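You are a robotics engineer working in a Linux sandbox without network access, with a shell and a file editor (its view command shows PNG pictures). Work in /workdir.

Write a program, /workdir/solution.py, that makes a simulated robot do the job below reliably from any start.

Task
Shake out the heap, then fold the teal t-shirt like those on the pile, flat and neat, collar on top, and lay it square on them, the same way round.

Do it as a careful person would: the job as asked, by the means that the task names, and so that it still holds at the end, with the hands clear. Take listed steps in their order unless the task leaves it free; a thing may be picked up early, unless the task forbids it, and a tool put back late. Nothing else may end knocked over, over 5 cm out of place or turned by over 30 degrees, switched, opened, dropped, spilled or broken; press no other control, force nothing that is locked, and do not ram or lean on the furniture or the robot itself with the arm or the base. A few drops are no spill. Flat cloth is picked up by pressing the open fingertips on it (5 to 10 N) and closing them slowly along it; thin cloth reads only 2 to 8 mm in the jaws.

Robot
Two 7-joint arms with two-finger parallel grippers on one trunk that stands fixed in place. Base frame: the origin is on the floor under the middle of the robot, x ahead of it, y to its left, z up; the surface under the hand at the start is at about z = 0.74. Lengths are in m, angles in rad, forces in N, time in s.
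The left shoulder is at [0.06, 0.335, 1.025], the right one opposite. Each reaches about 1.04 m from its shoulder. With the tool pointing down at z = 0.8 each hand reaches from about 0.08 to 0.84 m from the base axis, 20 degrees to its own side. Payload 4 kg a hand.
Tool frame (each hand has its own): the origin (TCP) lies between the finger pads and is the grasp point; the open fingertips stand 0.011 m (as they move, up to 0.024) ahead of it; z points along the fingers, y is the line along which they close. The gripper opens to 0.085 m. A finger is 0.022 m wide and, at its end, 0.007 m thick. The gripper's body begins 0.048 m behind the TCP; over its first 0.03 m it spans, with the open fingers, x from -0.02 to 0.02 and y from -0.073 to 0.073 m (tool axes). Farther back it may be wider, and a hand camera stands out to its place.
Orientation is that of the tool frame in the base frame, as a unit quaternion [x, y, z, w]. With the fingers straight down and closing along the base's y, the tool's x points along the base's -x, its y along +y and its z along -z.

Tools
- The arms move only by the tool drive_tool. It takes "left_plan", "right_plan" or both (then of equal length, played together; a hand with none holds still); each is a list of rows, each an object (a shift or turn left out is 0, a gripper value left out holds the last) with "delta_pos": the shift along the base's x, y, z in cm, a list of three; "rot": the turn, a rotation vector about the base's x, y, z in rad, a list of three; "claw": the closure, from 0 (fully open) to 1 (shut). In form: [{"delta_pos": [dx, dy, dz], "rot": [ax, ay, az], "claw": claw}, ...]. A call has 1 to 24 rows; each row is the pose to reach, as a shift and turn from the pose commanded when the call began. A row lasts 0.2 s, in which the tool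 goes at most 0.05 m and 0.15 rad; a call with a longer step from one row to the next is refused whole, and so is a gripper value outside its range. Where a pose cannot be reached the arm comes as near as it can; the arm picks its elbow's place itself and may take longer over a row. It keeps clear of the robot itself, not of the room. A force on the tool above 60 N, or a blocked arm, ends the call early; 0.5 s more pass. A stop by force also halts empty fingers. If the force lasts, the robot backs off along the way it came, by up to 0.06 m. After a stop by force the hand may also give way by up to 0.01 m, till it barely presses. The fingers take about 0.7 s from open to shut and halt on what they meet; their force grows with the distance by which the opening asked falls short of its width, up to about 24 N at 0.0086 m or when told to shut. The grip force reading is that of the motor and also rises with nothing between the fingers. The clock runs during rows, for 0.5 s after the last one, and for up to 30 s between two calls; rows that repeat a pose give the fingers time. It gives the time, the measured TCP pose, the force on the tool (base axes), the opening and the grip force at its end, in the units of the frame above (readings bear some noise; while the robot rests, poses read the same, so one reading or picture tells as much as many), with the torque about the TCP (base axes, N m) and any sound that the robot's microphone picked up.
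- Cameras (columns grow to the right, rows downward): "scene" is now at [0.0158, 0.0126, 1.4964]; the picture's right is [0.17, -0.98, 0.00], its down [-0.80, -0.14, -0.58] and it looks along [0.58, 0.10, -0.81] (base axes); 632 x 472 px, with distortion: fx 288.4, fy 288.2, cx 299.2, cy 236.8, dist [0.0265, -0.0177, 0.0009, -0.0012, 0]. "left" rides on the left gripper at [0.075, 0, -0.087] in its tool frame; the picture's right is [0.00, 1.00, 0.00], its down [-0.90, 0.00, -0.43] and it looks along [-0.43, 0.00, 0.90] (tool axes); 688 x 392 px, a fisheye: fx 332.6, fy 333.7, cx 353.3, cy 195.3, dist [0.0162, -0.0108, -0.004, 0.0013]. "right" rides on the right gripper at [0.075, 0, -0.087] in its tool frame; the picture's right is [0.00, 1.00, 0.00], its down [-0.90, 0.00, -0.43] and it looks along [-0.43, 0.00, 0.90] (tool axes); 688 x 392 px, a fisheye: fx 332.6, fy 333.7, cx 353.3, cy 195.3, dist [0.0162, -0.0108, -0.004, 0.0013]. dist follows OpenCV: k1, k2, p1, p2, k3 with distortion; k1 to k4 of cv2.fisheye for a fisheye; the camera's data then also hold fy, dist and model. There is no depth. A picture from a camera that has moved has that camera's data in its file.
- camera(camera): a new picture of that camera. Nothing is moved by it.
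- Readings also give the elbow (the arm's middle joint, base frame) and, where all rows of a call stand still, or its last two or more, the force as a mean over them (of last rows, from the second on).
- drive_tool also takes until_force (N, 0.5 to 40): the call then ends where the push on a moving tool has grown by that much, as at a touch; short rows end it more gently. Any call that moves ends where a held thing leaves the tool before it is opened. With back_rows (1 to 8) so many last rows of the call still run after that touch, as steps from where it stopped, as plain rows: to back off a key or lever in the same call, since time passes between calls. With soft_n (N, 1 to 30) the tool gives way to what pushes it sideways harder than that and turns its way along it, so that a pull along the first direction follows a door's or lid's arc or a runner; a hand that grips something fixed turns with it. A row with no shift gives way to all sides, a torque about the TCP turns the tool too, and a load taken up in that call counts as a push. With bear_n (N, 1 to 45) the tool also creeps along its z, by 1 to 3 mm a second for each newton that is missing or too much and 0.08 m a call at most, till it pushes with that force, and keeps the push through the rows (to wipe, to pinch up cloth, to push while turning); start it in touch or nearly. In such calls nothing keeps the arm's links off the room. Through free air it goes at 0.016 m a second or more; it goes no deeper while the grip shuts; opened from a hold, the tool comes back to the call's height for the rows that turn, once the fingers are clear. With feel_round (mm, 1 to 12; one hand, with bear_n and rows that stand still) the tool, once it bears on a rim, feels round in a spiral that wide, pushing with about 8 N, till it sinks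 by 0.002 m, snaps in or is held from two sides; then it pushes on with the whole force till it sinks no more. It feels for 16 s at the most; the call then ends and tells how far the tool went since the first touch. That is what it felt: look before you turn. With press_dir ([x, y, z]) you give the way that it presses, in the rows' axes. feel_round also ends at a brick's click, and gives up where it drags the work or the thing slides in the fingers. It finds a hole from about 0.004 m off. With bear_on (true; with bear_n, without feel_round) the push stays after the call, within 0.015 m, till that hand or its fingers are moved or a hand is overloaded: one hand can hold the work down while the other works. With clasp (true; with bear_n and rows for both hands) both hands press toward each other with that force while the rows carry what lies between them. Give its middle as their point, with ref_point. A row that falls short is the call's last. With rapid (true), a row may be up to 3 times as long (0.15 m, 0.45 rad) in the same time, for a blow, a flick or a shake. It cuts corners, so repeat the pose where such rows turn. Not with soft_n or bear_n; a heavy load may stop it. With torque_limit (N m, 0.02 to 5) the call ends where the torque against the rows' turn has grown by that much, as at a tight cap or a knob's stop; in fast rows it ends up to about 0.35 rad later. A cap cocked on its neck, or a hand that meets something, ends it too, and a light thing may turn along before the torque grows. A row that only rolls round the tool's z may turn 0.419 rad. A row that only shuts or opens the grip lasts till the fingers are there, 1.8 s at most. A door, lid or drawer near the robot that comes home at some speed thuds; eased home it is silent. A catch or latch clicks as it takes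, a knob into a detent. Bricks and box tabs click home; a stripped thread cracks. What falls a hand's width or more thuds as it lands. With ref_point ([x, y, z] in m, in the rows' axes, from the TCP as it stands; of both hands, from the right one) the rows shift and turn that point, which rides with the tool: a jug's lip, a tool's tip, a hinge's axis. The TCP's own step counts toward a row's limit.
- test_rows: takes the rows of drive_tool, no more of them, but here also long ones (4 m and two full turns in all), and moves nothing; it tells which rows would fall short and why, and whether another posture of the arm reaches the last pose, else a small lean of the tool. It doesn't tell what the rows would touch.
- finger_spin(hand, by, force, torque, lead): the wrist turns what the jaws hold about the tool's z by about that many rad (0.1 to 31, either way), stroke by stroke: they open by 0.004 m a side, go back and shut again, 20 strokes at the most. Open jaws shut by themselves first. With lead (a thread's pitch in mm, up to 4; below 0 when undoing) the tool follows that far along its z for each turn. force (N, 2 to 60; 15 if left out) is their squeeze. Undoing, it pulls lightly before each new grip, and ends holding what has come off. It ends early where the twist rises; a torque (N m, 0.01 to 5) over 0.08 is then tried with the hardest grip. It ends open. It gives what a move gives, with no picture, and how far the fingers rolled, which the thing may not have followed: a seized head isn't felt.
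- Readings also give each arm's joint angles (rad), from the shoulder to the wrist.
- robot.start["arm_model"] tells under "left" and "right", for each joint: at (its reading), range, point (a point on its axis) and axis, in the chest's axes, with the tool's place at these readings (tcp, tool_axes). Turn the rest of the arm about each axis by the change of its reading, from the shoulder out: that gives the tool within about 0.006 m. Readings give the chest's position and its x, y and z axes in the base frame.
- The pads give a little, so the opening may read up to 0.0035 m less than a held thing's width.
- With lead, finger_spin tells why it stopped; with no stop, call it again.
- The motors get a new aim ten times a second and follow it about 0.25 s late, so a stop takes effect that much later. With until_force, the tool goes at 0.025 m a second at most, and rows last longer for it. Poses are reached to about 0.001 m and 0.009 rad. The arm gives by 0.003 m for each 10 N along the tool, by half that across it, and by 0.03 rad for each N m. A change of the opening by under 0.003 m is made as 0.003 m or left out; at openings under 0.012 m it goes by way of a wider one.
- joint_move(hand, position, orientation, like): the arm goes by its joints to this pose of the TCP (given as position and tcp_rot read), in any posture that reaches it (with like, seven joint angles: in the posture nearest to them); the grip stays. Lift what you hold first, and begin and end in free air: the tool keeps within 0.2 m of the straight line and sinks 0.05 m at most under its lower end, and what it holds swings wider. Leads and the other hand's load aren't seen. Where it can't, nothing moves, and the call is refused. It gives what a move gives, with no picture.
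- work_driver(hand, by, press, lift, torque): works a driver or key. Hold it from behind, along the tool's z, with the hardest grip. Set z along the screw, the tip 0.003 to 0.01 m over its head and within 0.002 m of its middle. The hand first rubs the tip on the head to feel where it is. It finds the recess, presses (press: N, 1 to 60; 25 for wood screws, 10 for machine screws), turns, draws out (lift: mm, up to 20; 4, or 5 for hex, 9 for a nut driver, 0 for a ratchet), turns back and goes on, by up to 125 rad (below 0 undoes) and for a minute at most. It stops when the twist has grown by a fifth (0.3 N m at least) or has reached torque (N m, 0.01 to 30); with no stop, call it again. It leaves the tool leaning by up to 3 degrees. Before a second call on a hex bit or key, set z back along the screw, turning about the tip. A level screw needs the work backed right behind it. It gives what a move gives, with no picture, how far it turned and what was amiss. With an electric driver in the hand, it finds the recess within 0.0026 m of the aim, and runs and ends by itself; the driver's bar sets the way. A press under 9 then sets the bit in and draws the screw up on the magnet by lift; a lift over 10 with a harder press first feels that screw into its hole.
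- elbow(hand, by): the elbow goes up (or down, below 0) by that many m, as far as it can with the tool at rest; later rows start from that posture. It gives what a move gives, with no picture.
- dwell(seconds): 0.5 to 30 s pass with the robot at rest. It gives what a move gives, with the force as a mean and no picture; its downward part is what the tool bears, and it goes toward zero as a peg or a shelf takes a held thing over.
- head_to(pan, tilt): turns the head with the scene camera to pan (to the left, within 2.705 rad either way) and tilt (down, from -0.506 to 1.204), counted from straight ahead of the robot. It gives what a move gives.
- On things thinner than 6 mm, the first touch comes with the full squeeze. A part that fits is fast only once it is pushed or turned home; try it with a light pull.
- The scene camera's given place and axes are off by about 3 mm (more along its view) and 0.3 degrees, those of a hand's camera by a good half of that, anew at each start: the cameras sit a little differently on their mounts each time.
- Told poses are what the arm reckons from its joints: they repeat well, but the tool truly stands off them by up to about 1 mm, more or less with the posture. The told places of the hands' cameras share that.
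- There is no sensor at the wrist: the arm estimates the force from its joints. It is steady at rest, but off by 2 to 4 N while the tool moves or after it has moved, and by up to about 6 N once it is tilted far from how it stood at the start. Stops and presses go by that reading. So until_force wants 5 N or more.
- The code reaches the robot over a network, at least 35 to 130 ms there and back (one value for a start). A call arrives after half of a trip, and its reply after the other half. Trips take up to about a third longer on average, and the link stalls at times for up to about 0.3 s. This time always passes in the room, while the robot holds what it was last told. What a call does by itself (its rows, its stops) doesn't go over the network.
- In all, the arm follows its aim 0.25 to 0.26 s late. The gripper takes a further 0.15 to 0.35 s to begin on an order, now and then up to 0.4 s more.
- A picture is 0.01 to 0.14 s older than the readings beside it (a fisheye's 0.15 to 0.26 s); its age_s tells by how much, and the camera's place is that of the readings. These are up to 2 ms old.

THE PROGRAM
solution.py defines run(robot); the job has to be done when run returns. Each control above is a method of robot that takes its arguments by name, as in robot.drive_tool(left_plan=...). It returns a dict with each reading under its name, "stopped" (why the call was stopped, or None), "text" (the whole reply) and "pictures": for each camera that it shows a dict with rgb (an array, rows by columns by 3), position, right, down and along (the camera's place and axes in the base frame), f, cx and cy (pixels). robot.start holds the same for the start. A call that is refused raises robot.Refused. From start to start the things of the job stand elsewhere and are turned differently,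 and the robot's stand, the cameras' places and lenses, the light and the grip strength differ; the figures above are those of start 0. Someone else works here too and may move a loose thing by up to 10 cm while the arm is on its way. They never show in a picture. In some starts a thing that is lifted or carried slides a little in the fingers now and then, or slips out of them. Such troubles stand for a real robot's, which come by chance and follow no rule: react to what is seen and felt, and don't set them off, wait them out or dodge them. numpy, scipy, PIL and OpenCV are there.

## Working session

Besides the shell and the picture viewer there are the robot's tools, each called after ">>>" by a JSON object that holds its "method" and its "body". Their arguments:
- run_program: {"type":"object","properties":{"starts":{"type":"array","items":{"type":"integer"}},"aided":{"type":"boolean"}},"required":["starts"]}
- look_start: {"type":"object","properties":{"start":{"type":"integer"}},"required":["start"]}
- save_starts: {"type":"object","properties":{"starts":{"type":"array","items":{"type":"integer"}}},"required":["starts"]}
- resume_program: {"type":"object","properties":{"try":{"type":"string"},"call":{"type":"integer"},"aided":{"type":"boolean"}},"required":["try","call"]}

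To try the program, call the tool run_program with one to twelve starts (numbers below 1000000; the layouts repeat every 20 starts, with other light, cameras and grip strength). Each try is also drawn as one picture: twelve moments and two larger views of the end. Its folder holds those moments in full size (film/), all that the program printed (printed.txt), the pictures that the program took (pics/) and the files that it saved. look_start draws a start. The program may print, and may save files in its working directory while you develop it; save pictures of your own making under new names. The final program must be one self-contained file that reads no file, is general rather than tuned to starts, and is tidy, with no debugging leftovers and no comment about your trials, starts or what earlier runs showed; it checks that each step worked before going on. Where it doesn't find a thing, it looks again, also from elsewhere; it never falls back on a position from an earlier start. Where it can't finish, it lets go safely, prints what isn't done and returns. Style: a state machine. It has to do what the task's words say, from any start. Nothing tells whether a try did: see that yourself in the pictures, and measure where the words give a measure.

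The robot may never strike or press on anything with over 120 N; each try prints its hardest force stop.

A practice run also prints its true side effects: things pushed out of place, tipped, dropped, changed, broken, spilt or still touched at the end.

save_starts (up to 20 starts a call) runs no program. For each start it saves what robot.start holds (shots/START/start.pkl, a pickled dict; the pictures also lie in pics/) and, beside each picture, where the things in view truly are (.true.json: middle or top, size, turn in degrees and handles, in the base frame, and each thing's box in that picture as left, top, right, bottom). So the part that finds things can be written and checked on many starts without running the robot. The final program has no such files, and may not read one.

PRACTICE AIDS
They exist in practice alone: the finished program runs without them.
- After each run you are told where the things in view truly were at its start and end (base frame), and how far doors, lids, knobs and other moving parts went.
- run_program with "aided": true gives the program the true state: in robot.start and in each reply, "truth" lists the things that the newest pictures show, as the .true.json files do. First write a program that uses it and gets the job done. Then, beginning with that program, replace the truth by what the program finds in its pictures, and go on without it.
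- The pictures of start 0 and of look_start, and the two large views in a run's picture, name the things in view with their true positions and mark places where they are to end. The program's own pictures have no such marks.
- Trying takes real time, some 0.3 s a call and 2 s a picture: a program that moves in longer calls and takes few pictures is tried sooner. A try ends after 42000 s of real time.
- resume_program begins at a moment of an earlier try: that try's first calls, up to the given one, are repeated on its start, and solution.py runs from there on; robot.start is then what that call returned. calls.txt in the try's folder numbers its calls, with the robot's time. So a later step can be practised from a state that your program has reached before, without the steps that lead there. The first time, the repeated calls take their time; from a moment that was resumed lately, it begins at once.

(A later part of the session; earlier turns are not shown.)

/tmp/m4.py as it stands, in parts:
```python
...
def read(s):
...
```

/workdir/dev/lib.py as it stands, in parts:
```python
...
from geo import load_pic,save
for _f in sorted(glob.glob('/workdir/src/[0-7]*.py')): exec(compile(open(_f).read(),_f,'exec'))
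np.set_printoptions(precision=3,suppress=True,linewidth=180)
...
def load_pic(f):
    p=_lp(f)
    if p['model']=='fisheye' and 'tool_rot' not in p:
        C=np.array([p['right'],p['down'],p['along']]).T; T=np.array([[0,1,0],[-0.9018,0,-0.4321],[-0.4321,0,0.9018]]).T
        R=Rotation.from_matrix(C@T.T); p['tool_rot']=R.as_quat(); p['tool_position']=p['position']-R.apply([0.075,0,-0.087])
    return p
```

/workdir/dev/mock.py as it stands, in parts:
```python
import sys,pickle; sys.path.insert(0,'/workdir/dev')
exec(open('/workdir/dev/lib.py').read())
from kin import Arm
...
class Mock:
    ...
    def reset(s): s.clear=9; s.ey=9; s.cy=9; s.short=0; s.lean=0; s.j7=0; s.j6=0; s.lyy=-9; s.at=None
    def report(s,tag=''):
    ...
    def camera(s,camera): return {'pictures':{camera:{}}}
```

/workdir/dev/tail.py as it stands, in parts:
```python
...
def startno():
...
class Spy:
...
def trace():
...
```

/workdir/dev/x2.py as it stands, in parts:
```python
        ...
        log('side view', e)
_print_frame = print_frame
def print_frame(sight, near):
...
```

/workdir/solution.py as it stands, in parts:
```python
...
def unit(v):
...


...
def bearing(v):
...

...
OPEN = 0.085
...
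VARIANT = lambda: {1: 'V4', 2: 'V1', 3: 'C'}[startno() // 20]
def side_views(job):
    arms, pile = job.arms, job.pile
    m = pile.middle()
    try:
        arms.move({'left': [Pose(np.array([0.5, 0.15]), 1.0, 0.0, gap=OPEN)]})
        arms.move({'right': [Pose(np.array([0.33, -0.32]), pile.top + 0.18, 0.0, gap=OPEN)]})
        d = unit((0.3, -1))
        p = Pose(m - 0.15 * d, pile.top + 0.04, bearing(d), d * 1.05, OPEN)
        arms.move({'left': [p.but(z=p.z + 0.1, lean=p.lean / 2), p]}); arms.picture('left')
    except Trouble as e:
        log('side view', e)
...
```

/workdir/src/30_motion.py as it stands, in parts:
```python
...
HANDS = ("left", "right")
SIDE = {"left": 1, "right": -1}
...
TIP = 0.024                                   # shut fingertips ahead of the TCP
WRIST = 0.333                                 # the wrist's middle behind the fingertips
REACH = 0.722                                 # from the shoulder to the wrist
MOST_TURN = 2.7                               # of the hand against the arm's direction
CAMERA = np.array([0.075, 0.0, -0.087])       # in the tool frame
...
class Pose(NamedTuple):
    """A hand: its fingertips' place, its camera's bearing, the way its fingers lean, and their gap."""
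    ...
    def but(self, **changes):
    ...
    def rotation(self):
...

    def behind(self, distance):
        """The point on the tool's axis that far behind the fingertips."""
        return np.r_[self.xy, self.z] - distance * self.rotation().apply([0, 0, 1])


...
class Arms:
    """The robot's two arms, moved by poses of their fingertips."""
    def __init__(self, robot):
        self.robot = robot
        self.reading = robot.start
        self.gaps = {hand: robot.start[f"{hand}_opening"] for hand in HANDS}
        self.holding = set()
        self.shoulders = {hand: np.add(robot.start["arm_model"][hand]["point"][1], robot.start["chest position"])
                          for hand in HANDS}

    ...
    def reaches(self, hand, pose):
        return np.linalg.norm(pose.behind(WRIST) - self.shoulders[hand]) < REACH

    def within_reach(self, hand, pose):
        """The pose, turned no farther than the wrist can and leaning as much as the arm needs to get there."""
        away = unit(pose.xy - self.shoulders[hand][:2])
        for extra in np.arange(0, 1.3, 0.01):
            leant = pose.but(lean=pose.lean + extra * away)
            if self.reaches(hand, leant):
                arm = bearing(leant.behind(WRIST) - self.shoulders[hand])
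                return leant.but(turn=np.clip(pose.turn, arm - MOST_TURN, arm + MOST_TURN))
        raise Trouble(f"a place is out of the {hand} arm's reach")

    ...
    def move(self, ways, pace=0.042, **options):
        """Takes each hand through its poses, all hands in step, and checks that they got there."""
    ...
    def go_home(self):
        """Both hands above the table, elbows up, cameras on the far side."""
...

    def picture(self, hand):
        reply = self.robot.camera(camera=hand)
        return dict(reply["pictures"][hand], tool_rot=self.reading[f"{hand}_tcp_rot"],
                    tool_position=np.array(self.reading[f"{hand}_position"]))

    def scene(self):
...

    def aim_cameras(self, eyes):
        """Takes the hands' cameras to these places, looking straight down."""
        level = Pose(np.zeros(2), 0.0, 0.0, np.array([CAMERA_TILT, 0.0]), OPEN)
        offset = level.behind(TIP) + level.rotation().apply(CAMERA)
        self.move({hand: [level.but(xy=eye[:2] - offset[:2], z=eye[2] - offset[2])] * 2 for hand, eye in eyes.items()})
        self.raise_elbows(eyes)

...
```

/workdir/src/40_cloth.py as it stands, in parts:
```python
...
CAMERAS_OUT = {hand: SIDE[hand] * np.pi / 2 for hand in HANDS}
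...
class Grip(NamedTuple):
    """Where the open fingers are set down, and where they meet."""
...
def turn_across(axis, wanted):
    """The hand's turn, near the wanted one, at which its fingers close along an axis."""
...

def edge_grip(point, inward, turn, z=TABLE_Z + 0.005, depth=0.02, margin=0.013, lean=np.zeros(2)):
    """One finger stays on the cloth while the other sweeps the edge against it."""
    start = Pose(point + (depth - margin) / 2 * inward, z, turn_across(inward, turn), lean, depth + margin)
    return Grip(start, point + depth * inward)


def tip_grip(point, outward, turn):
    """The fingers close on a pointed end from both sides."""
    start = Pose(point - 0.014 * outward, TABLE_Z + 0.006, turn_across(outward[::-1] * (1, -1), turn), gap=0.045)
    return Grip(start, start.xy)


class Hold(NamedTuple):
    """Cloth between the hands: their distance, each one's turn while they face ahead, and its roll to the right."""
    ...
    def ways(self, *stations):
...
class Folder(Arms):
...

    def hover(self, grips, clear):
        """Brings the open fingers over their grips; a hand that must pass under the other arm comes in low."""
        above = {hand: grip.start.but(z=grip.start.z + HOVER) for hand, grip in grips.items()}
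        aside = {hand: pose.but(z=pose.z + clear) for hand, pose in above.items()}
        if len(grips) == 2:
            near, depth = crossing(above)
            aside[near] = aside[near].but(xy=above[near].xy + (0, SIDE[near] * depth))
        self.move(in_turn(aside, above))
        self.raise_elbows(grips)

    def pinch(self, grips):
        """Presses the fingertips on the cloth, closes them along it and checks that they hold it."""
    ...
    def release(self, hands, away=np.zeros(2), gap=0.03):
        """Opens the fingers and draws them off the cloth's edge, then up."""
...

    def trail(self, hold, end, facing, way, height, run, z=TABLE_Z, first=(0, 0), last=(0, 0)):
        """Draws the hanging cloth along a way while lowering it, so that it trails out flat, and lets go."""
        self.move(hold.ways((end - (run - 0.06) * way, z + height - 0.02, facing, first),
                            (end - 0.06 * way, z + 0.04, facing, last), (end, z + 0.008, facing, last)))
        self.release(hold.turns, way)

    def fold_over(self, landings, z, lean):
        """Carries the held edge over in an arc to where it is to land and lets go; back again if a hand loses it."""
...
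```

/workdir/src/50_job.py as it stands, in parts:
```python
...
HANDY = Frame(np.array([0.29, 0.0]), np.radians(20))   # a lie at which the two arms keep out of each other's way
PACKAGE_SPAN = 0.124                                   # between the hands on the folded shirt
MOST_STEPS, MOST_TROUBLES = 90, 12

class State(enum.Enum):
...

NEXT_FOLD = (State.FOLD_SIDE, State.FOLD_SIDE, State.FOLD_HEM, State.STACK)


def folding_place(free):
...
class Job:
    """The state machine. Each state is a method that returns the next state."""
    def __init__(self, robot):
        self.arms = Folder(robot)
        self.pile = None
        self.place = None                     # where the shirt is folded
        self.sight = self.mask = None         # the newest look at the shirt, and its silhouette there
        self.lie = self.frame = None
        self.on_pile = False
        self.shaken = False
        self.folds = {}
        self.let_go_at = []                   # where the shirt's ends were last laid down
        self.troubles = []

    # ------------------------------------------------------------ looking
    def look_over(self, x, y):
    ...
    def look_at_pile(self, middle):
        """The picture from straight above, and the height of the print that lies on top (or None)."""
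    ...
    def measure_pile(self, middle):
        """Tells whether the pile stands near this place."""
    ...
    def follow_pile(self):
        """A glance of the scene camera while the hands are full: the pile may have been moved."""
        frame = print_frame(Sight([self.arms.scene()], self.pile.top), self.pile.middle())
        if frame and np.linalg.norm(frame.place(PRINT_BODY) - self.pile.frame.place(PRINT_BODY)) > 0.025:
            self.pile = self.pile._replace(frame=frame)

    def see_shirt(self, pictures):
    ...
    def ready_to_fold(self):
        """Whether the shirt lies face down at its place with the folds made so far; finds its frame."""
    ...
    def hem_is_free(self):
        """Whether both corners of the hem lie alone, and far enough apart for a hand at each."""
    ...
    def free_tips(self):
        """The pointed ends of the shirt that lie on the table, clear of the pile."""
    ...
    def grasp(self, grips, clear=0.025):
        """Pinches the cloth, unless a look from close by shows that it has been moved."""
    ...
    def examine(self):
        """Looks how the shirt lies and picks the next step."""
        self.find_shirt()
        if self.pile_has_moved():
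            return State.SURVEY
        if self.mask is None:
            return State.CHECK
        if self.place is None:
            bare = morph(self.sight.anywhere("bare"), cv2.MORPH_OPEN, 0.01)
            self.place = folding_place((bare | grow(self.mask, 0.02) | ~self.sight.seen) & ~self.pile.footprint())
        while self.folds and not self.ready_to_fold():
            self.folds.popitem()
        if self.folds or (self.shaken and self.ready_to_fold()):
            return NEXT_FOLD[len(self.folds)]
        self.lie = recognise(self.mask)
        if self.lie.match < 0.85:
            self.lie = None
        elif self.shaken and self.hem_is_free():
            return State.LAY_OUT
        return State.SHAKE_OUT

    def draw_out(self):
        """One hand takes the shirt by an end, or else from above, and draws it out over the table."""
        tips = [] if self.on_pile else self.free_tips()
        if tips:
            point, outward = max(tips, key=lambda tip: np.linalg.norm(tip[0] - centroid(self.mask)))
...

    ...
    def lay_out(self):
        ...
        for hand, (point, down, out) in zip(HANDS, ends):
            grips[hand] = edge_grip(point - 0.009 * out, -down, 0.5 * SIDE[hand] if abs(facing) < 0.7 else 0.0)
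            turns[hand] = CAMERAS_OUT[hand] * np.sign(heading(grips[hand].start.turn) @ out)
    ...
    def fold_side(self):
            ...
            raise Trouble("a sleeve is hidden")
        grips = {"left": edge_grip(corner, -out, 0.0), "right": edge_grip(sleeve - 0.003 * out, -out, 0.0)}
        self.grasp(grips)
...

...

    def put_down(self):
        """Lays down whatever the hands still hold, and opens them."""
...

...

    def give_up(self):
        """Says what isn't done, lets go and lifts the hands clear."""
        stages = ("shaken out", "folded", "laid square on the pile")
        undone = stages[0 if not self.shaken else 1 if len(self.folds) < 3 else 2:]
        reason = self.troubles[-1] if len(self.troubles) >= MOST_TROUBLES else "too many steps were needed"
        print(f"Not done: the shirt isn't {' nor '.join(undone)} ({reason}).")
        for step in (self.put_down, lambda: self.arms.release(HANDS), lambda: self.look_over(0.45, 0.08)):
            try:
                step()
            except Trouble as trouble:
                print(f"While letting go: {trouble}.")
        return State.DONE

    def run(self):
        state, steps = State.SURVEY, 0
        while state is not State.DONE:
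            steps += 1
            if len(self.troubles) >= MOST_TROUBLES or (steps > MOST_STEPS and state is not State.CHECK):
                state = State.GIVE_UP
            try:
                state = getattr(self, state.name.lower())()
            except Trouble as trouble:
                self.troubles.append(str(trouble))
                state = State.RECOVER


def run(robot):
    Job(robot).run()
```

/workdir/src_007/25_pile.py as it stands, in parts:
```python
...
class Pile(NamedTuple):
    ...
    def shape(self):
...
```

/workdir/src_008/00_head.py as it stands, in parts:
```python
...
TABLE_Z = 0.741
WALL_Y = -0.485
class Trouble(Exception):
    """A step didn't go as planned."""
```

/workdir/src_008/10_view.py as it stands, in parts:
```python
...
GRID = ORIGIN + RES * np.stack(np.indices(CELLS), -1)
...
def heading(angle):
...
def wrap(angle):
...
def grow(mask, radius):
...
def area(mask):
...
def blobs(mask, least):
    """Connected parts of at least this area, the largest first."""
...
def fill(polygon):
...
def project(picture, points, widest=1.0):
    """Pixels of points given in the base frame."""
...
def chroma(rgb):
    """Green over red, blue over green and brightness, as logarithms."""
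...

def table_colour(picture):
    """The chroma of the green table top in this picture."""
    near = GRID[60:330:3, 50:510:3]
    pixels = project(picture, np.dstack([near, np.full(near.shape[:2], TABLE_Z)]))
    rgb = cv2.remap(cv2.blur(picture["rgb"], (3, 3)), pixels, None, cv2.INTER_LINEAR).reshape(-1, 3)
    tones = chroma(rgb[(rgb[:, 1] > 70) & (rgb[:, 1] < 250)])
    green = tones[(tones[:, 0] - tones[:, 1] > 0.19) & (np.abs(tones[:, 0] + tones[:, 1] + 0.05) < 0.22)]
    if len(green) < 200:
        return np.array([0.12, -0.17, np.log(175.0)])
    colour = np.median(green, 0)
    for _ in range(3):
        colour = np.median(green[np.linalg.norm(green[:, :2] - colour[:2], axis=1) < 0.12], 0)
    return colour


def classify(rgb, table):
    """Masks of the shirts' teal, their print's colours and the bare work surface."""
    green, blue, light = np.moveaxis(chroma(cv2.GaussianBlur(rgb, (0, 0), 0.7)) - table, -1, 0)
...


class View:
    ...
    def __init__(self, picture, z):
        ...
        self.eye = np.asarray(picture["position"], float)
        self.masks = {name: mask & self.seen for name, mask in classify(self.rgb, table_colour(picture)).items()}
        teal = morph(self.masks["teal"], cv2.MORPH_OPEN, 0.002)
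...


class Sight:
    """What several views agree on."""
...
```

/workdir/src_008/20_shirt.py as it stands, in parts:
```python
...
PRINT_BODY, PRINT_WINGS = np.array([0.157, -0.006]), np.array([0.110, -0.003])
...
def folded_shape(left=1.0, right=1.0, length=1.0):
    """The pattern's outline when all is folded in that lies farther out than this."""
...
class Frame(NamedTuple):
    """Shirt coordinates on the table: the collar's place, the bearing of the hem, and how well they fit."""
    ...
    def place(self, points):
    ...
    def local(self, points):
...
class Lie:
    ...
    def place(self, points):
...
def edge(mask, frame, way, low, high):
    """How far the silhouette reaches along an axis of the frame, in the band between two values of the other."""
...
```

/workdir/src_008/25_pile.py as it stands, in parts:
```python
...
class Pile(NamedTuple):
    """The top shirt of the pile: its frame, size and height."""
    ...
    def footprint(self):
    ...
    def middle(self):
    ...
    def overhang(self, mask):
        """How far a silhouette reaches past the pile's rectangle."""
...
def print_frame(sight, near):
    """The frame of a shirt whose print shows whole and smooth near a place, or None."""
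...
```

```bash
cd /workdir && rm -rf src_009 && cp -r src src_009 && cat > /tmp/p1.py <<'E'
def sub(f, a, b):
    s=open(f).read(); assert s.count(a)==1, (f, a, s.count(a)); open(f,'w').write(s.replace(a,b))
def between(f, a, b, new):
    s=open(f).read(); i=s.index(a); j=s.index(b,i); open(f,'w').write(s[:i]+new+s[j:])
V,M,C,J=['/workdir/src/'+n for n in ('10_view.py','30_motion.py','40_cloth.py','50_job.py')]
E
cat > /tmp/p2.py <<'E'
exec(open('/tmp/p1.py').read())
between(V,'def table_colour','def classify','''def table_colour(picture):
    """The chroma of the table top in a picture from high up: the warmer of the greens that it shows."""
    near = GRID[60:330:3, 50:510:3]
    pixels = project(picture, np.dstack([near, np.full(near.shape[:2], TABLE_Z)]))
    rgb = cv2.remap(cv2.blur(picture["rgb"], (3, 3)), pixels, None, cv2.INTER_LINEAR).reshape(-1, 3)
    tones = chroma(rgb[(rgb[:, 1] > 70) & (rgb[:, 1] < 250)])
    green = tones[(tones[:, 0] - tones[:, 1] > 0.17) & (tones[:, 0] > -0.13)]
    if len(green) < 200:
        raise Trouble("a picture doesn't show the table")
    coolness = green[:, 0] + green[:, 1]
    colour = np.median(green[coolness <= np.quantile(coolness, 0.4)], 0)
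    for _ in range(3):
        colour = np.median(green[np.linalg.norm(green[:, :2] - colour[:2], axis=1) < 0.12], 0)
    return colour


''')
sub(V,'classify(self.rgb, table_colour(picture))','classify(self.rgb, picture["table"])')
sub(M,'REACH = 0.722                                 # from the shoulder to the wrist',
      'REACH = (0.245, 0.722)                        # from the shoulder to the wrist')
sub(M,'        return np.linalg.norm(pose.behind(WRIST) - self.shoulders[hand]) < REACH',
      '        return REACH[0] < np.linalg.norm(pose.behind(WRIST) - self.shoulders[hand]) < REACH[1]')
sub(M,'for extra in np.arange(0, 1.3, 0.01):','for extra in sorted(np.arange(-50, 130) / 100, key=abs):')
sub(M,'        self.holding = set()\n','        self.holding = set()\n        self.table_colours = {}\n')
sub(M,'''    def behind(self, distance):''','''    def eye(self):
        return self.behind(TIP) + self.rotation().apply(CAMERA)

    def behind(self, distance):''')
between(M,'    def picture(self, hand):','    def aim_cameras','''    def picture(self, camera):
        """A new picture, with the table's colour as this camera last saw it from high up."""
        picture = dict(self.robot.camera(camera=camera)["pictures"][camera])
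        if picture["position"][2] > TABLE_Z + 0.3 or camera not in self.table_colours:
            self.table_colours[camera] = table_colour(picture)
        if camera in HANDS:
            picture.update(tool_rot=self.reading[f"{camera}_tcp_rot"],
                           tool_position=np.array(self.reading[f"{camera}_position"]))
        return dict(picture, table=self.table_colours[camera])

''')
sub(M,'offset = level.behind(TIP) + level.rotation().apply(CAMERA)','offset = level.eye()')
between(C,'def edge_grip','def tip_grip','''def edge_grip(pose, inward, depth=0.02, margin=0.013):
    """For a pose on the cloth's edge: one finger stays on the cloth while the other sweeps the edge against it."""
    return Grip(pose.but(xy=pose.xy + (depth - margin) / 2 * inward, gap=depth + margin), pose.xy + depth * inward)


def upright_grip(point, inward, turn, z=TABLE_Z + 0.005):
    return edge_grip(Pose(point, z, turn_across(inward, turn)), inward)


''')
sub(C,'''    def hover(self, grips, clear):''','''    def station(self, hold, centre, z, facing, least=0.0):
        """A place for a hold, both hands leaning alike and no more than they must to reach it."""
        for lean in np.arange(least, 1.3, 0.02):
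            if all(self.reaches(hand, pose) for hand, pose in hold.poses(centre, z, facing, (lean, lean)).items()):
                return centre, z, facing, (lean, lean)
        raise Trouble("a place is out of the arms' reach")

    def hover(self, grips, clear):''')
sub(C,'def trail(self, hold, end, facing, way, height, run, z=TABLE_Z, first=(0, 0), last=(0, 0)):','def trail(self, hold, end, facing, way, height, run, first=(0, 0), last=(0, 0)):')
sub(C,'''(end - (run - 0.06) * way, z + height - 0.02, facing, first),
                            (end - 0.06 * way, z + 0.04, facing, last), (end, z + 0.008, facing, last)))''',
'''(end - (run - 0.06) * way, TABLE_Z + height - 0.02, facing, first),
                            (end - 0.06 * way, TABLE_Z + 0.04, facing, last), (end, TABLE_Z + 0.008, facing, last)))''')
sub(J,'Sight([self.arms.scene()], self.pile.top)','Sight([self.arms.picture("scene")], self.pile.top)')
sub(J,'grips[hand] = edge_grip(point','grips[hand] = upright_grip(point')
between(J,'        grips = {"left": edge_grip(corner','    def put_down','''        grips = {"left": upright_grip(corner, -out, 0.0), "right": upright_grip(sleeve - 0.003 * out, -out, 0.0)}
        creases = {"left": half + 0.001 - TAPER, "right": half + 0.001}
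        self.grasp(grips)
        self.folds[name] = half
        self.arms.fold_over({hand: frame.place(frame.local(grip.end) * (1, -1) + (0, 2 * side * creases[hand]))
                             for hand, grip in grips.items()}, TABLE_Z + 0.014, lean=0.3)
        return State.EXAMINE

    def fold_hem(self):
        """Folds the hem up to the shoulders."""
        frame, across = self.frame, {hand: SIDE[hand] * PACKAGE_SPAN / 2 for hand in HANDS}
        hem = edge(self.mask, frame, (1, 0), -0.07, 0.07)
        self.grasp({hand: upright_grip(frame.place((hem, across[hand])), -heading(frame.angle), CAMERAS_OUT[hand],
                                       TABLE_Z + 0.008) for hand in HANDS})
        self.folds["length"] = self.pile.length + 0.004
        self.arms.fold_over({hand: frame.place((0.034, across[hand])) for hand in HANDS}, TABLE_Z + 0.022, lean=0.0)
        return State.EXAMINE

    def stacking_way(self):
        """The hold, facing and two ends of the way on which the package is trailed onto the pile.

        The right hand rolls as far as the wall demands, and the left one far enough to leave it room.
        """
        facing = wrap(self.pile.frame.angle - np.pi)
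        ends = self.pile.frame.place([(-0.015, 0), (self.pile.length - 0.014, 0)])
        for roll in np.arange(0, 0.47, 0.02):
            hold = Hold(PACKAGE_SPAN, CAMERAS_OUT, (max(0.54, roll + 0.1), roll))
            poses = [hold.poses(*self.arms.station(hold, end, self.pile.top + height, facing, 0.3))["right"]
                     for end in ends for height in (0.16, PACKAGE_HANG)]
            if all(min(pose.eye()[1] - 0.062, pose.behind(WRIST)[1] - 0.07) > WALL_Y for pose in poses):
                break
        return hold, facing, *ends

    def stack(self):
        """Lifts the package by its folded end and trails it onto the pile, which turns it print up."""
        if not self.measure_pile(self.pile.middle()):
            return State.SURVEY
        arms, frame, top, high = self.arms, self.frame, self.pile.top, self.pile.top + PACKAGE_HANG
        hold, facing, start, end = self.stacking_way()
        fold = frame.place((edge(self.mask, frame, (1, 0), -0.05, 0.05), 0))
        self.grasp({hand: edge_grip(pose, -heading(frame.angle), depth=0.025)
                    for hand, pose in hold.poses(fold, TABLE_Z + 0.02, frame.angle, (-0.1, -0.1)).items()})
        arms.move(hold.ways((frame.place((0.14, 0)), TABLE_Z + 0.1, frame.angle),
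                            (frame.place((0.1, 0)), high, frame.angle)))
        arms.move(hold.ways(*(arms.station(hold, point, high, facing) for point in (self.pile.middle(), start))))
        if self.follow_pile():
            hold, facing, start, end = self.stacking_way()
            arms.move(hold.ways(arms.station(hold, start, high, facing)))
        back = -heading(facing)
        arms.move(hold.ways(arms.station(hold, start, top + 0.16, facing)))
        arms.move(hold.ways(arms.station(hold, start + 0.05 * back, top + 0.135, facing, 0.2),
                            arms.station(hold, end - 0.06 * back, top + 0.048, facing, 0.3),
                            arms.station(hold, end, top + 0.02, facing, 0.3)))
        arms.release(HANDS, back)
        self.layings += 1
        return State.CHECK

    def check(self):
        """Looks whether the shirt lies smooth and square on the pile, print up; if not, it is done anew."""
        pile = self.pile
        picture, top = self.look_at_pile(pile.middle())
        self.sight = Sight([picture], pile.top + 0.015)
        parts = [part for part in blobs(self.sight.cloth, 0.02) if (part & pile.footprint()).any()]
        if not parts:
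            return State.SURVEY
        self.mask, self.on_pile = parts[0], True
        untouched = top is not None and abs(top - pile.top) < 0.007
        if untouched or area(self.mask & ~grow(pile.footprint(), 0.016)) > 0.015:
            return State.EXAMINE
        frame = top and print_frame(Sight([picture], top), pile.middle())
        if frame and len(self.folds) == 3:
            offset = np.abs(pile.frame.local(frame.place(PRINT_BODY + (0.006, 0))) - PRINT_BODY).max()
            turn = abs(wrap(frame.angle - pile.frame.angle))
            if offset < 0.018 and turn < 0.16 and pile.overhang(self.mask) < 0.02:
                return State.DONE
        return State.DRAW_OUT if self.layings < MOST_LAYINGS else State.GIVE_UP

''')
sub(J,'''        """A glance of the scene camera while the hands are full: the pile may have been moved."""''','''        """A glance of the scene camera while the hands are full. Tells whether the pile has been moved."""''')
sub(J,'''        if frame and np.linalg.norm(frame.place(PRINT_BODY) - self.pile.frame.place(PRINT_BODY)) > 0.025:
            self.pile = self.pile._replace(frame=frame)
''','''        if not frame or np.linalg.norm(frame.place(PRINT_BODY) - self.pile.frame.place(PRINT_BODY)) < 0.025:
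            return False
        self.pile = self.pile._replace(frame=frame)
        return True
''')
sub(J,'MOST_STEPS, MOST_TROUBLES = 90, 12','''PACKAGE_HANG = 0.225                                   # a height from which it hangs free
TAPER = 0.0                                            # the hem is folded narrower: it spreads while it hangs
MOST_STEPS, MOST_TROUBLES, MOST_LAYINGS = 120, 14, 3''')
sub(J,'''        self.troubles = []
''','''        self.layings = 0
        self.troubles = []
        self.setbacks = 0                     # troubles since the last step with the shirt that went through
''')
sub(J,'''        while self.folds and not self.ready_to_fold():''','''        if self.setbacks > (3 if self.folds else 1):
            return State.DRAW_OUT
        while self.folds and not self.ready_to_fold():''')
sub(J,'tips = [] if self.on_pile else self.free_tips()','tips = [] if self.on_pile or self.setbacks % 2 else self.free_tips()')
between(J,'    def give_up','def run(robot)','''    def give_up(self):
        """Says what isn't done, lets go and lifts the hands clear."""
        stages = ("shaken out", "folded", "laid neat and square on the pile")
        undone = stages[0 if not self.shaken else 1 if len(self.folds) < 3 else 2:]
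        reason = self.troubles[-1] if len(self.troubles) >= MOST_TROUBLES else "trying again didn't help"
        print(f"Not done: the shirt isn't {' nor '.join(undone)} ({reason}).")
        for step in (self.put_down, lambda: self.arms.release(HANDS), lambda: self.look_over(0.45, 0.08)):
            try:
                step()
            except Trouble as trouble:
                print(f"While letting go: {trouble}.")
        return State.DONE

    def run(self):
        state, steps = State.SURVEY, 0
        while state is not State.DONE:
            steps += 1
            if len(self.troubles) >= MOST_TROUBLES or (steps > MOST_STEPS and state is not State.CHECK):
                state = State.GIVE_UP
            try:
                state = getattr(self, state.name.lower())()
            except Trouble as trouble:
                self.troubles.append(str(trouble))
                self.setbacks += 1
                state = State.RECOVER


''')
E
python /tmp/p2.py && grep -n "scene()\|edge_grip\|REACH" src/*.py; cat /tmp/m4.py; cat /tmp/m6.py | head -50
```

```text
src/30_motion.py:8:REACH = (0.245, 0.722)                        # from the shoulder to the wrist
src/30_motion.py:88:        return REACH[0] < np.linalg.norm(pose.behind(WRIST) - self.shoulders[hand]) < REACH[1]
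src/40_cloth.py:22:def edge_grip(pose, inward, depth=0.02, margin=0.013):
src/40_cloth.py:28:    return edge_grip(Pose(point, z, turn_across(inward, turn)), inward)
src/50_job.py:340:        self.grasp({hand: edge_grip(pose, -heading(frame.angle), depth=0.025)
exec(open('/workdir/dev/mock.py').read())
import json
T=json.load(open('/workdir/dev/piles.json'))
Mock.read0=Mock.read
def read(s):
    r=s.read0(); r['left_force']=r['right_force']=[0,0,7]; return r
Mock.read=read
def grasp(self,grips,clear=0.025): self.arms.hover(grips,clear); self.arms.pinch(grips)
Job.grasp=grasp; Job.follow_pile=lambda s:None
print_height=lambda *a:None
def mp(self,middle): self.look_at_pile(middle); return True
Job.measure_pile=mp
for st in T:
    m=Mock(); j=Job(m); j.arms.go_home(); j.look_over(0.45,0.08); j.place=HANDY; m.reset()
    x,y,a=T[st]; j.pile=Pile(Frame(np.array([x,y])+0.094*heading(a),a+np.pi),0.168,0.188,0.779)
    j.frame=HANDY._replace(origin=np.array([0.3,0])); j.mask=fill(j.frame.place(folded_shape(0.085,0.085,0.188)))
    try:
        j.stack(); m.report('stack %s %.2f'%(st,j.stacking_way()[0].slant))
        j.look_at_pile(j.pile.middle()); m.report('   look')
        j.on_pile=True; j.frame=j.pile.frame; j.stack(); m.report('   again')
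    except Trouble as e: print(e); m.report('fail')
exec(open('/tmp/m4.py').read().split('for st in T:')[0])
rng=np.random.default_rng(1)
def fresh():
    m=Mock(); j=Job(m); j.arms.go_home(); j.look_over(0.45,0.08); j.place=HANDY; m.reset()
    x,y,a=T['6']; j.pile=Pile(Frame(np.array([x,y])+0.094*heading(a),a+np.pi),0.168,0.188,0.779); return m,j
cases=[((np.array([0.489,0.121]),heading(2.0)),(np.array([0.589,-0.07]),heading(-1.3)))]
for k in range(24):
    c=np.array([rng.uniform(0.42,0.55),rng.uniform(0.0,0.2)]); d=heading(rng.uniform(-np.pi,np.pi)); L=rng.uniform(0.14,0.45)
    cases.append(((c+L/2*d,heading(bearing(d)+rng.uniform(-0.8,0.8))),(c-L/2*d,heading(bearing(-d)+rng.uniform(-0.8,0.8)))))
for p in cases:
    m,j=fresh(); j.lie=True; j.open_ends=lambda:[p]
    j.arms.stretch=lambda h,c,z,most:h._replace(span=0.42)
    try: j.shake_out(); j.look_over(0.45,0.08)
    except Trouble as e: print(e)
    m.report('%.2f %4.0f'%(np.linalg.norm(p[0][0]-p[1][0]),np.degrees(wrap(2*bearing(p[0][0]-p[1][0])-np.pi)/2)))
for hand,xy in (('left',(0.5,0.2)),('right',(0.5,0.0)),('right',(0.7,-0.3)),('right',(0.28,0.08)),('left',(0.72,0.1))):
    m,j=fresh(); j.arms.park(HANDS[1-HANDS.index(hand)]); j.grasp({hand:Grip(Pose(np.array(xy),0.77,0.0,gap=0.05),np.array(xy))},0.1); j.trail_alone(hand); j.look_over(0.45,0.08); m.report(hand+str(xy))
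```

```bash
cd /workdir && cat > /tmp/p3.py <<'E'
exec(open('/tmp/p1.py').read())
sub(J,'''        if self.setbacks > (3 if self.folds else 1):
            return State.DRAW_OUT
''','''        if self.setbacks > 2:
            return State.DRAW_OUT
        go_on = self.shaken and self.setbacks < 2
''')
sub(J,'if self.folds or (self.shaken and self.ready_to_fold()):','if self.folds or (go_on and self.ready_to_fold()):')
sub(J,'elif self.shaken and self.hem_is_free():','elif go_on and self.hem_is_free():')
sub(J,'if self.on_pile or self.setbacks % 2 else','if self.on_pile or self.setbacks > 3 else')
sub(J,'''                state = getattr(self, state.name.lower())()
''','''                last, state = state, getattr(self, state.name.lower())()
                if last in HANDLING and state not in HANDLING:
                    self.setbacks = 0
''')
sub(J,'''NEXT_FOLD = (State.FOLD_SIDE, State.FOLD_SIDE, State.FOLD_HEM, State.STACK)
''','''NEXT_FOLD = (State.FOLD_SIDE, State.FOLD_SIDE, State.FOLD_HEM, State.STACK)
HANDLING = (State.DRAW_OUT, State.SHAKE_OUT, State.LAY_OUT, *NEXT_FOLD)
''')
L='/workdir/dev/lib.py'
sub(L,"    return p\n","    try: p['table']=table_colour(p)\n    except Trouble: p['table']=np.array([0.12,-0.17,5.0])\n    return p\n")
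E
python /tmp/p3.py && cat > /tmp/m4.py <<'E'
exec(open('/workdir/dev/mock.py').read())
import json
T=json.load(open('/workdir/dev/piles.json'))
Mock.read0=Mock.read
def read(s):
    r=s.read0(); r['left_force']=r['right_force']=[0,0,7]; return r
Mock.read=read
def grasp(self,grips,clear=0.025): self.arms.hover(grips,clear); self.arms.pinch(grips)
Job.grasp=grasp; Job.follow_pile=lambda s:None
Arms.picture=lambda s,c:{}
print_height=lambda *a:None
def mp(self,middle): self.look_at_pile(middle); return True
Job.measure_pile=mp
for st in T:
    m=Mock(); j=Job(m); j.arms.go_home(); j.look_over(0.45,0.08); j.place=HANDY; m.reset()
    x,y,a=T[st]; j.pile=Pile(Frame(np.array([x,y])+0.094*heading(a),a+np.pi),0.168,0.188,0.779)
    j.frame=HANDY._replace(origin=np.array([0.3,0])); j.mask=fill(j.frame.place(folded_shape(0.085,0.085,0.188)))
    try:
        t=time.time(); j.stacking_way(); t=time.time()-t
        j.stack(); j.look_at_pile(j.pile.middle()); m.report('stack %s %s %.2fs'%(st,np.round(j.stacking_way()[0].rolls,2),t))
    except Trouble as e: print(e); m.report('fail')
E
sed -i '1a import time' /tmp/m4.py; python - <<'E'
import json,glob
P=json.load(open('/workdir/dev/piles.json')); print(sorted(map(int,P)))
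t=json.load(open('/workdir/shots/4/pics/000_scene.true.json')); print(t if len(str(t))<3000 else [x for x in (t['things'] if isinstance(t,dict) else t) if 'shirt' in x['name'] or 'pile' in x['name']])
E
time python /tmp/m4.py
```

```text
[0, 1, 2, 3, 5, 6, 9, 10, 11, 12, 13, 14, 15, 16, 17, 18, 19]
{'time_s': 0.0, 'things': [{'name': 'teal t-shirt', 'centre': [0.545, 0.019, 0.774], 'corners': [[0.46, -0.044, 0.749], [0.607, -0.063, 0.754], [0.64, 0.065, 0.743], [0.51, 0.133, 0.748]], 'top_z': 0.857, 'own_corners': [[0.449, -0.012, 0.743], [0.541, -0.016, 0.741], [0.614, -0.053, 0.744], [0.511, 0.114, 0.741]], 'lies_open': 0.23, 'neck': [0.64, 0.059, 0.751], 'box': [217, 167, 292, 236]}, {'name': 'pot saucer', 'centre': [0.567, 0.37, 0.749], 'size': [0.076, 0.076, 0.018], 'yaw': -90.0, 'tilt': 0, 'foot_top_z': [0.74, 0.758], 'box': [109, 200, 142, 227]}, {'name': 'can pot', 'centre': [0.567, 0.47, 0.767], 'size': [0.053, 0.053, 0.055], 'yaw': -90.0, 'tilt': 0, 'foot_top_z': [0.74, 0.795], 'box': [65, 200, 98, 228]}, {'name': 'coir block', 'centre': [0.567, 0.555, 0.772], 'size': [0.047, 0.047, 0.064], 'yaw': -90.0, 'tilt': 0, 'foot_top_z': [0.74, 0.804], 'box': [28, 203, 63, 231]}, {'name': 'tea towel', 'centre': [0.741, 0.455, 0.767], 'corners': [[0.689, 0.376, 0.747], [0.829, 0.349, 0.755], [0.841, 0.46, 0.792], [0.652, 0.541, 0.764]], 'top_z': 0.804, 'own_corners': [[0.645, 0.532, 0.755], [0.723, 0.523, 0.766], [0.829, 0.349, 0.755], [0.7, 0.516, 0.791]], 'lies_open': 0.19, 'box': [60, 132, 140, 196]}]}
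stack 0 [0.54 0.08] 0.02s clear 0.074 right elbow y -0.330 cam -0.448 left 0.395 short 0.000 lean 0.69 j6 1.37 j7 2.08 t 44 
stack 1 [0.54 0.24] 0.11s clear 0.056 right elbow y -0.336 cam -0.447 left 0.395 short 0.000 lean 0.93 j6 1.45 j7 2.19 t 45 
stack 2 [0.54 0.  ] 0.01s clear 0.085 right elbow y -0.307 cam -0.403 left 0.395 short 0.000 lean 0.77 j6 1.39 j7 2.12 t 45 
stack 3 [0.54 0.38] 0.10s clear 0.037 right elbow y -0.337 cam -0.453 left 0.395 short 0.000 lean 0.78 j6 1.53 j7 2.53 t 46 
stack 5 [0.54 0.  ] 0.00s clear 0.085 right elbow y -0.332 cam -0.427 left 0.395 short 0.000 lean 0.61 j6 1.49 j7 2.25 t 44 
stack 6 [0.54 0.  ] 0.00s clear 0.086 right elbow y -0.373 cam -0.451 left 0.395 short 0.000 lean 0.61 j6 1.73 j7 2.71 t 44 
stack 9 [0.54 0.  ] 0.01s clear 0.077 right elbow y -0.312 cam -0.412 left 0.395 short 0.000 lean 0.88 j6 1.33 j7 1.93 t 45 
stack 10 [0.54 0.32] 0.02s clear 0.047 right elbow y -0.329 cam -0.461 left 0.395 short 0.000 lean 0.61 j6 1.61 j7 2.73 t 44 
stack 11 [0.54 0.  ] 0.01s clear 0.078 right elbow y -0.304 cam -0.395 left 0.395 short 0.000 lean 0.81 j6 1.33 j7 1.91 t 44 
stack 12 [0.54 0.  ] 0.01s clear 0.071 right elbow y -0.327 cam -0.439 left 0.395 short 0.000 lean 0.86 j6 1.33 j7 2.33 t 45 
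stack 13 [0.54 0.  ] 0.01s clear 0.085 right elbow y -0.331 cam -0.430 left 0.395 short 0.000 lean 0.78 j6 1.33 j7 2.09 t 45 
stack 14 [0.54 0.1 ] 0.07s clear 0.064 right elbow y -0.346 cam -0.445 left 0.395 short 0.000 lean 1.02 j6 1.38 j7 2.25 t 46 
stack 15 [0.54 0.04] 0.00s clear 0.083 right elbow y -0.375 cam -0.467 left 0.395 short 0.000 lean 0.61 j6 1.69 j7 2.62 t 45 
stack 16 [0.54 0.34] 0.03s clear 0.043 right elbow y -0.336 cam -0.469 left 0.395 short 0.000 lean 0.61 j6 1.58 j7 2.84 t 44 
stack 17 [0.54 0.34] 0.17s clear 0.037 right elbow y -0.346 cam -0.441 left 0.395 short 0.000 lean 0.96 j6 1.51 j7 2.15 t 45 
stack 18 [0.54 0.  ] 0.01s clear 0.069 right elbow y -0.338 cam -0.436 left 0.395 short 0.000 lean 0.93 j6 1.33 j7 2.48 t 45 
stack 19 [0.54 0.32] 0.03s clear 0.046 right elbow y -0.337 cam -0.468 left 0.395 short 0.000 lean 0.61 j6 1.51 j7 2.87 t 44 
real	0m7.375s
user	0m7.429s
sys	0m0.052s
```

```bash
cd /workdir && cat > /tmp/a1.py <<'E'
exec(open('/workdir/dev/lib.py').read())
import pickle,json
P=json.load(open('dev/piles.json'))
for n in (4,7,8,14,17):
    d=pickle.load(open(f'runs/008_start{n}/s02.pkl','rb')); p=Pile(Frame(*d['pile'][0]),*d['pile'][1:])
    v=[*p.middle().round(3).tolist(),float(wrap(p.frame.angle-np.pi))]; print(n,v,P.get(str(n)))
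    P.setdefault(str(n),v)
json.dump(P,open('dev/piles.json','w'))
E
python /tmp/a1.py; python /tmp/m4.py | grep "stack [478] "
cat > dev/x4.py <<'E'
TAPER = 0.012 * ((startno() // 20) % 2 == 0)
MOST_LAYINGS = 1
def side_views(job):
    arms, pile = job.arms, job.pile
    m = pile.middle()
    try:
        arms.move({'left': [Pose(np.array([0.5, 0.15]), 1.0, 0.0, gap=OPEN)]})
        p = Pose(m - (0.16, -0.02), pile.top + 0.05, 0.0, np.array([1.0, 0]), OPEN)
        arms.move({'right': [p.but(z=p.z + 0.1, lean=p.lean / 2), p]}); arms.picture('right')
        arms.move({'right': [p.but(z=p.z + 0.1, lean=p.lean / 2), p.but(xy=np.array([0.33, -0.32]), z=p.z + 0.15, lean=p.lean * 0)]})
        d = unit((0.3, -1))
        p = Pose(m - 0.15 * d, pile.top + 0.04, bearing(d), d * 1.05, OPEN)
        arms.move({'left': [p.but(z=p.z + 0.1, lean=p.lean / 2), p]}); arms.picture('left')
    except Trouble as e:
        log('side view', e)
_print_frame = print_frame
def print_frame(sight, near):
    f = _print_frame(sight, near); log('   print_frame', f, 'z %.3f' % sight.z); return f
def run(robot):
    trace(); log('taper', TAPER)
    job = Job(Spy(robot))
    try:
        job.run()
        log('troubles', job.troubles)
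        if job.pile and job.mask is not None: log('overhang', job.pile.overhang(job.mask))
        side_views(job)
    except Exception:
        log(traceback.format_exc())
E
cat > /tmp/m9.py <<'E'
exec(open('/tmp/m4.py').read().split('for st in T:')[0])
log=print
exec('def side_views'+open('/workdir/dev/x4.py').read().split('def side_views')[1].split('_print_frame =')[0])
for st in ('4','7','12','10','19','6','17','3','9','1','15','2'):
    m=Mock(); j=Job(m); j.arms.go_home(); j.look_over(0.45,0.08)
    x,y,a=T[st]; j.pile=Pile(Frame(np.array([x,y])+0.094*heading(a),a+np.pi),0.168,0.188,0.779)
    j.look_at_pile(j.pile.middle()); m.reset(); side_views(j); m.report(st)
E
python /tmp/m9.py; cat src/*.py dev/tail.py dev/x4.py > solution.py; python -m py_compile solution.py && echo ok; python -m pyflakes solution.py 2>/dev/null | head
```

```text
4 [0.729, -0.308, 0.016081874087978676] None
7 [0.736, -0.323, 0.24409253912847984] None
8 [0.737, -0.283, 0.03572490997590627] None
14 [0.691, -0.297, -0.3667317134490524] [0.687, -0.296, -0.3490658503988659]
17 [0.7, -0.324, -0.11845805753371685] [0.694, -0.325, -0.13962634015954636]
stack 4 [0.54 0.22] 0.11s clear 0.058 right elbow y -0.339 cam -0.442 left 0.395 short 0.000 lean 0.95 j6 1.44 j7 2.07 t 45 
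stack 7 [0.56 0.46] 0.22s clear 0.026 right elbow y -0.345 cam -0.458 left 0.399 short 0.000 lean 0.91 j6 1.57 j7 2.49 t 46 ((2, 2), array([ 0.54, -0.07,  1.02]), array([ 0.58, -0.19,  1.02]))
stack 8 [0.54 0.02] 0.02s clear 0.083 right elbow y -0.345 cam -0.448 left 0.395 short 0.000 lean 0.92 j6 1.34 j7 2.06 t 45 
4              clear 0.152 right elbow y -0.353 cam -0.380 left 0.367 short 0.013 lean 1.05 j6 1.33 j7 1.19 t 31 
7              clear 0.149 right elbow y -0.355 cam -0.383 left 0.351 short 0.013 lean 1.05 j6 1.33 j7 1.18 t 31 
12             clear 0.152 right elbow y -0.342 cam -0.380 left 0.414 short 0.004 lean 1.05 j6 1.33 j7 2.71 t 30 
10             clear 0.142 right elbow y -0.338 cam -0.380 left 0.394 short 0.003 lean 1.05 j6 1.33 j7 2.70 t 30 
19             clear 0.143 right elbow y -0.342 cam -0.380 left 0.402 short 0.000 lean 1.05 j6 1.33 j7 2.60 t 30 
side view a hand didn't get to its place (it fell short)
6              clear 0.146 right elbow y -0.306 cam -0.285 left 0.287 short 0.032 lean 0.87 j6 1.33 j7 1.52 t 24 
17             clear 0.153 right elbow y -0.352 cam -0.385 left 0.359 short 0.009 lean 1.05 j6 1.33 j7 1.08 t 30 
3              clear 0.150 right elbow y -0.350 cam -0.380 left 0.376 short 0.019 lean 1.05 j6 1.33 j7 1.15 t 31 
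side view a hand didn't get to its place (it fell short)
9              clear 0.151 right elbow y -0.312 cam -0.302 left 0.287 short 0.027 lean 0.88 j6 1.33 j7 1.24 t 24 
1              clear 0.152 right elbow y -0.353 cam -0.380 left 0.370 short 0.012 lean 1.05 j6 1.33 j7 1.22 t 31 
side view a hand didn't get to its place (it fell short)
15             clear 0.147 right elbow y -0.318 cam -0.318 left 0.287 short 0.023 lean 0.83 j6 1.33 j7 1.14 t 24 
2              clear 0.144 right elbow y -0.342 cam -0.380 left 0.442 short 0.000 lean 1.05 j6 1.33 j7 1.34 t 31 
ok
```

```bash
cd /workdir && python - <<'E'
s=open('dev/x4.py').read()
s=s.replace("Pose(m - (0.16, -0.02), pile.top + 0.05, 0.0, np.array([1.0, 0]), OPEN)","Pose(m - (0.14, -0.02), pile.top + 0.04, 0.0, np.array([max(0.45, (m[0] - 0.5) * 3), 0]), OPEN)")
open('dev/x4.py','w').write(s)
E
python /tmp/m9.py | cut -c1-90; cat src/*.py dev/tail.py dev/x4.py > solution.py; python -m py_compile solution.py && echo ok
```

```text
4              clear 0.152 right elbow y -0.353 cam -0.380 left 0.367 short 0.000 lean 1.0
7              clear 0.149 right elbow y -0.354 cam -0.383 left 0.351 short 0.000 lean 1.0
12             clear 0.152 right elbow y -0.343 cam -0.380 left 0.414 short 0.000 lean 1.0
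10             clear 0.141 right elbow y -0.345 cam -0.380 left 0.394 short 0.000 lean 1.0
19             clear 0.141 right elbow y -0.344 cam -0.380 left 0.402 short 0.000 lean 1.0
6              clear 0.146 right elbow y -0.343 cam -0.380 left 0.458 short 0.000 lean 1.0
17             clear 0.153 right elbow y -0.351 cam -0.385 left 0.359 short 0.000 lean 1.0
3              clear 0.150 right elbow y -0.352 cam -0.380 left 0.376 short 0.000 lean 1.0
9              clear 0.151 right elbow y -0.346 cam -0.380 left 0.440 short 0.000 lean 1.0
1              clear 0.152 right elbow y -0.353 cam -0.380 left 0.370 short 0.000 lean 1.0
15             clear 0.147 right elbow y -0.347 cam -0.380 left 0.426 short 0.000 lean 1.0
2              clear 0.144 right elbow y -0.348 cam -0.380 left 0.442 short 0.000 lean 1.0
ok
```

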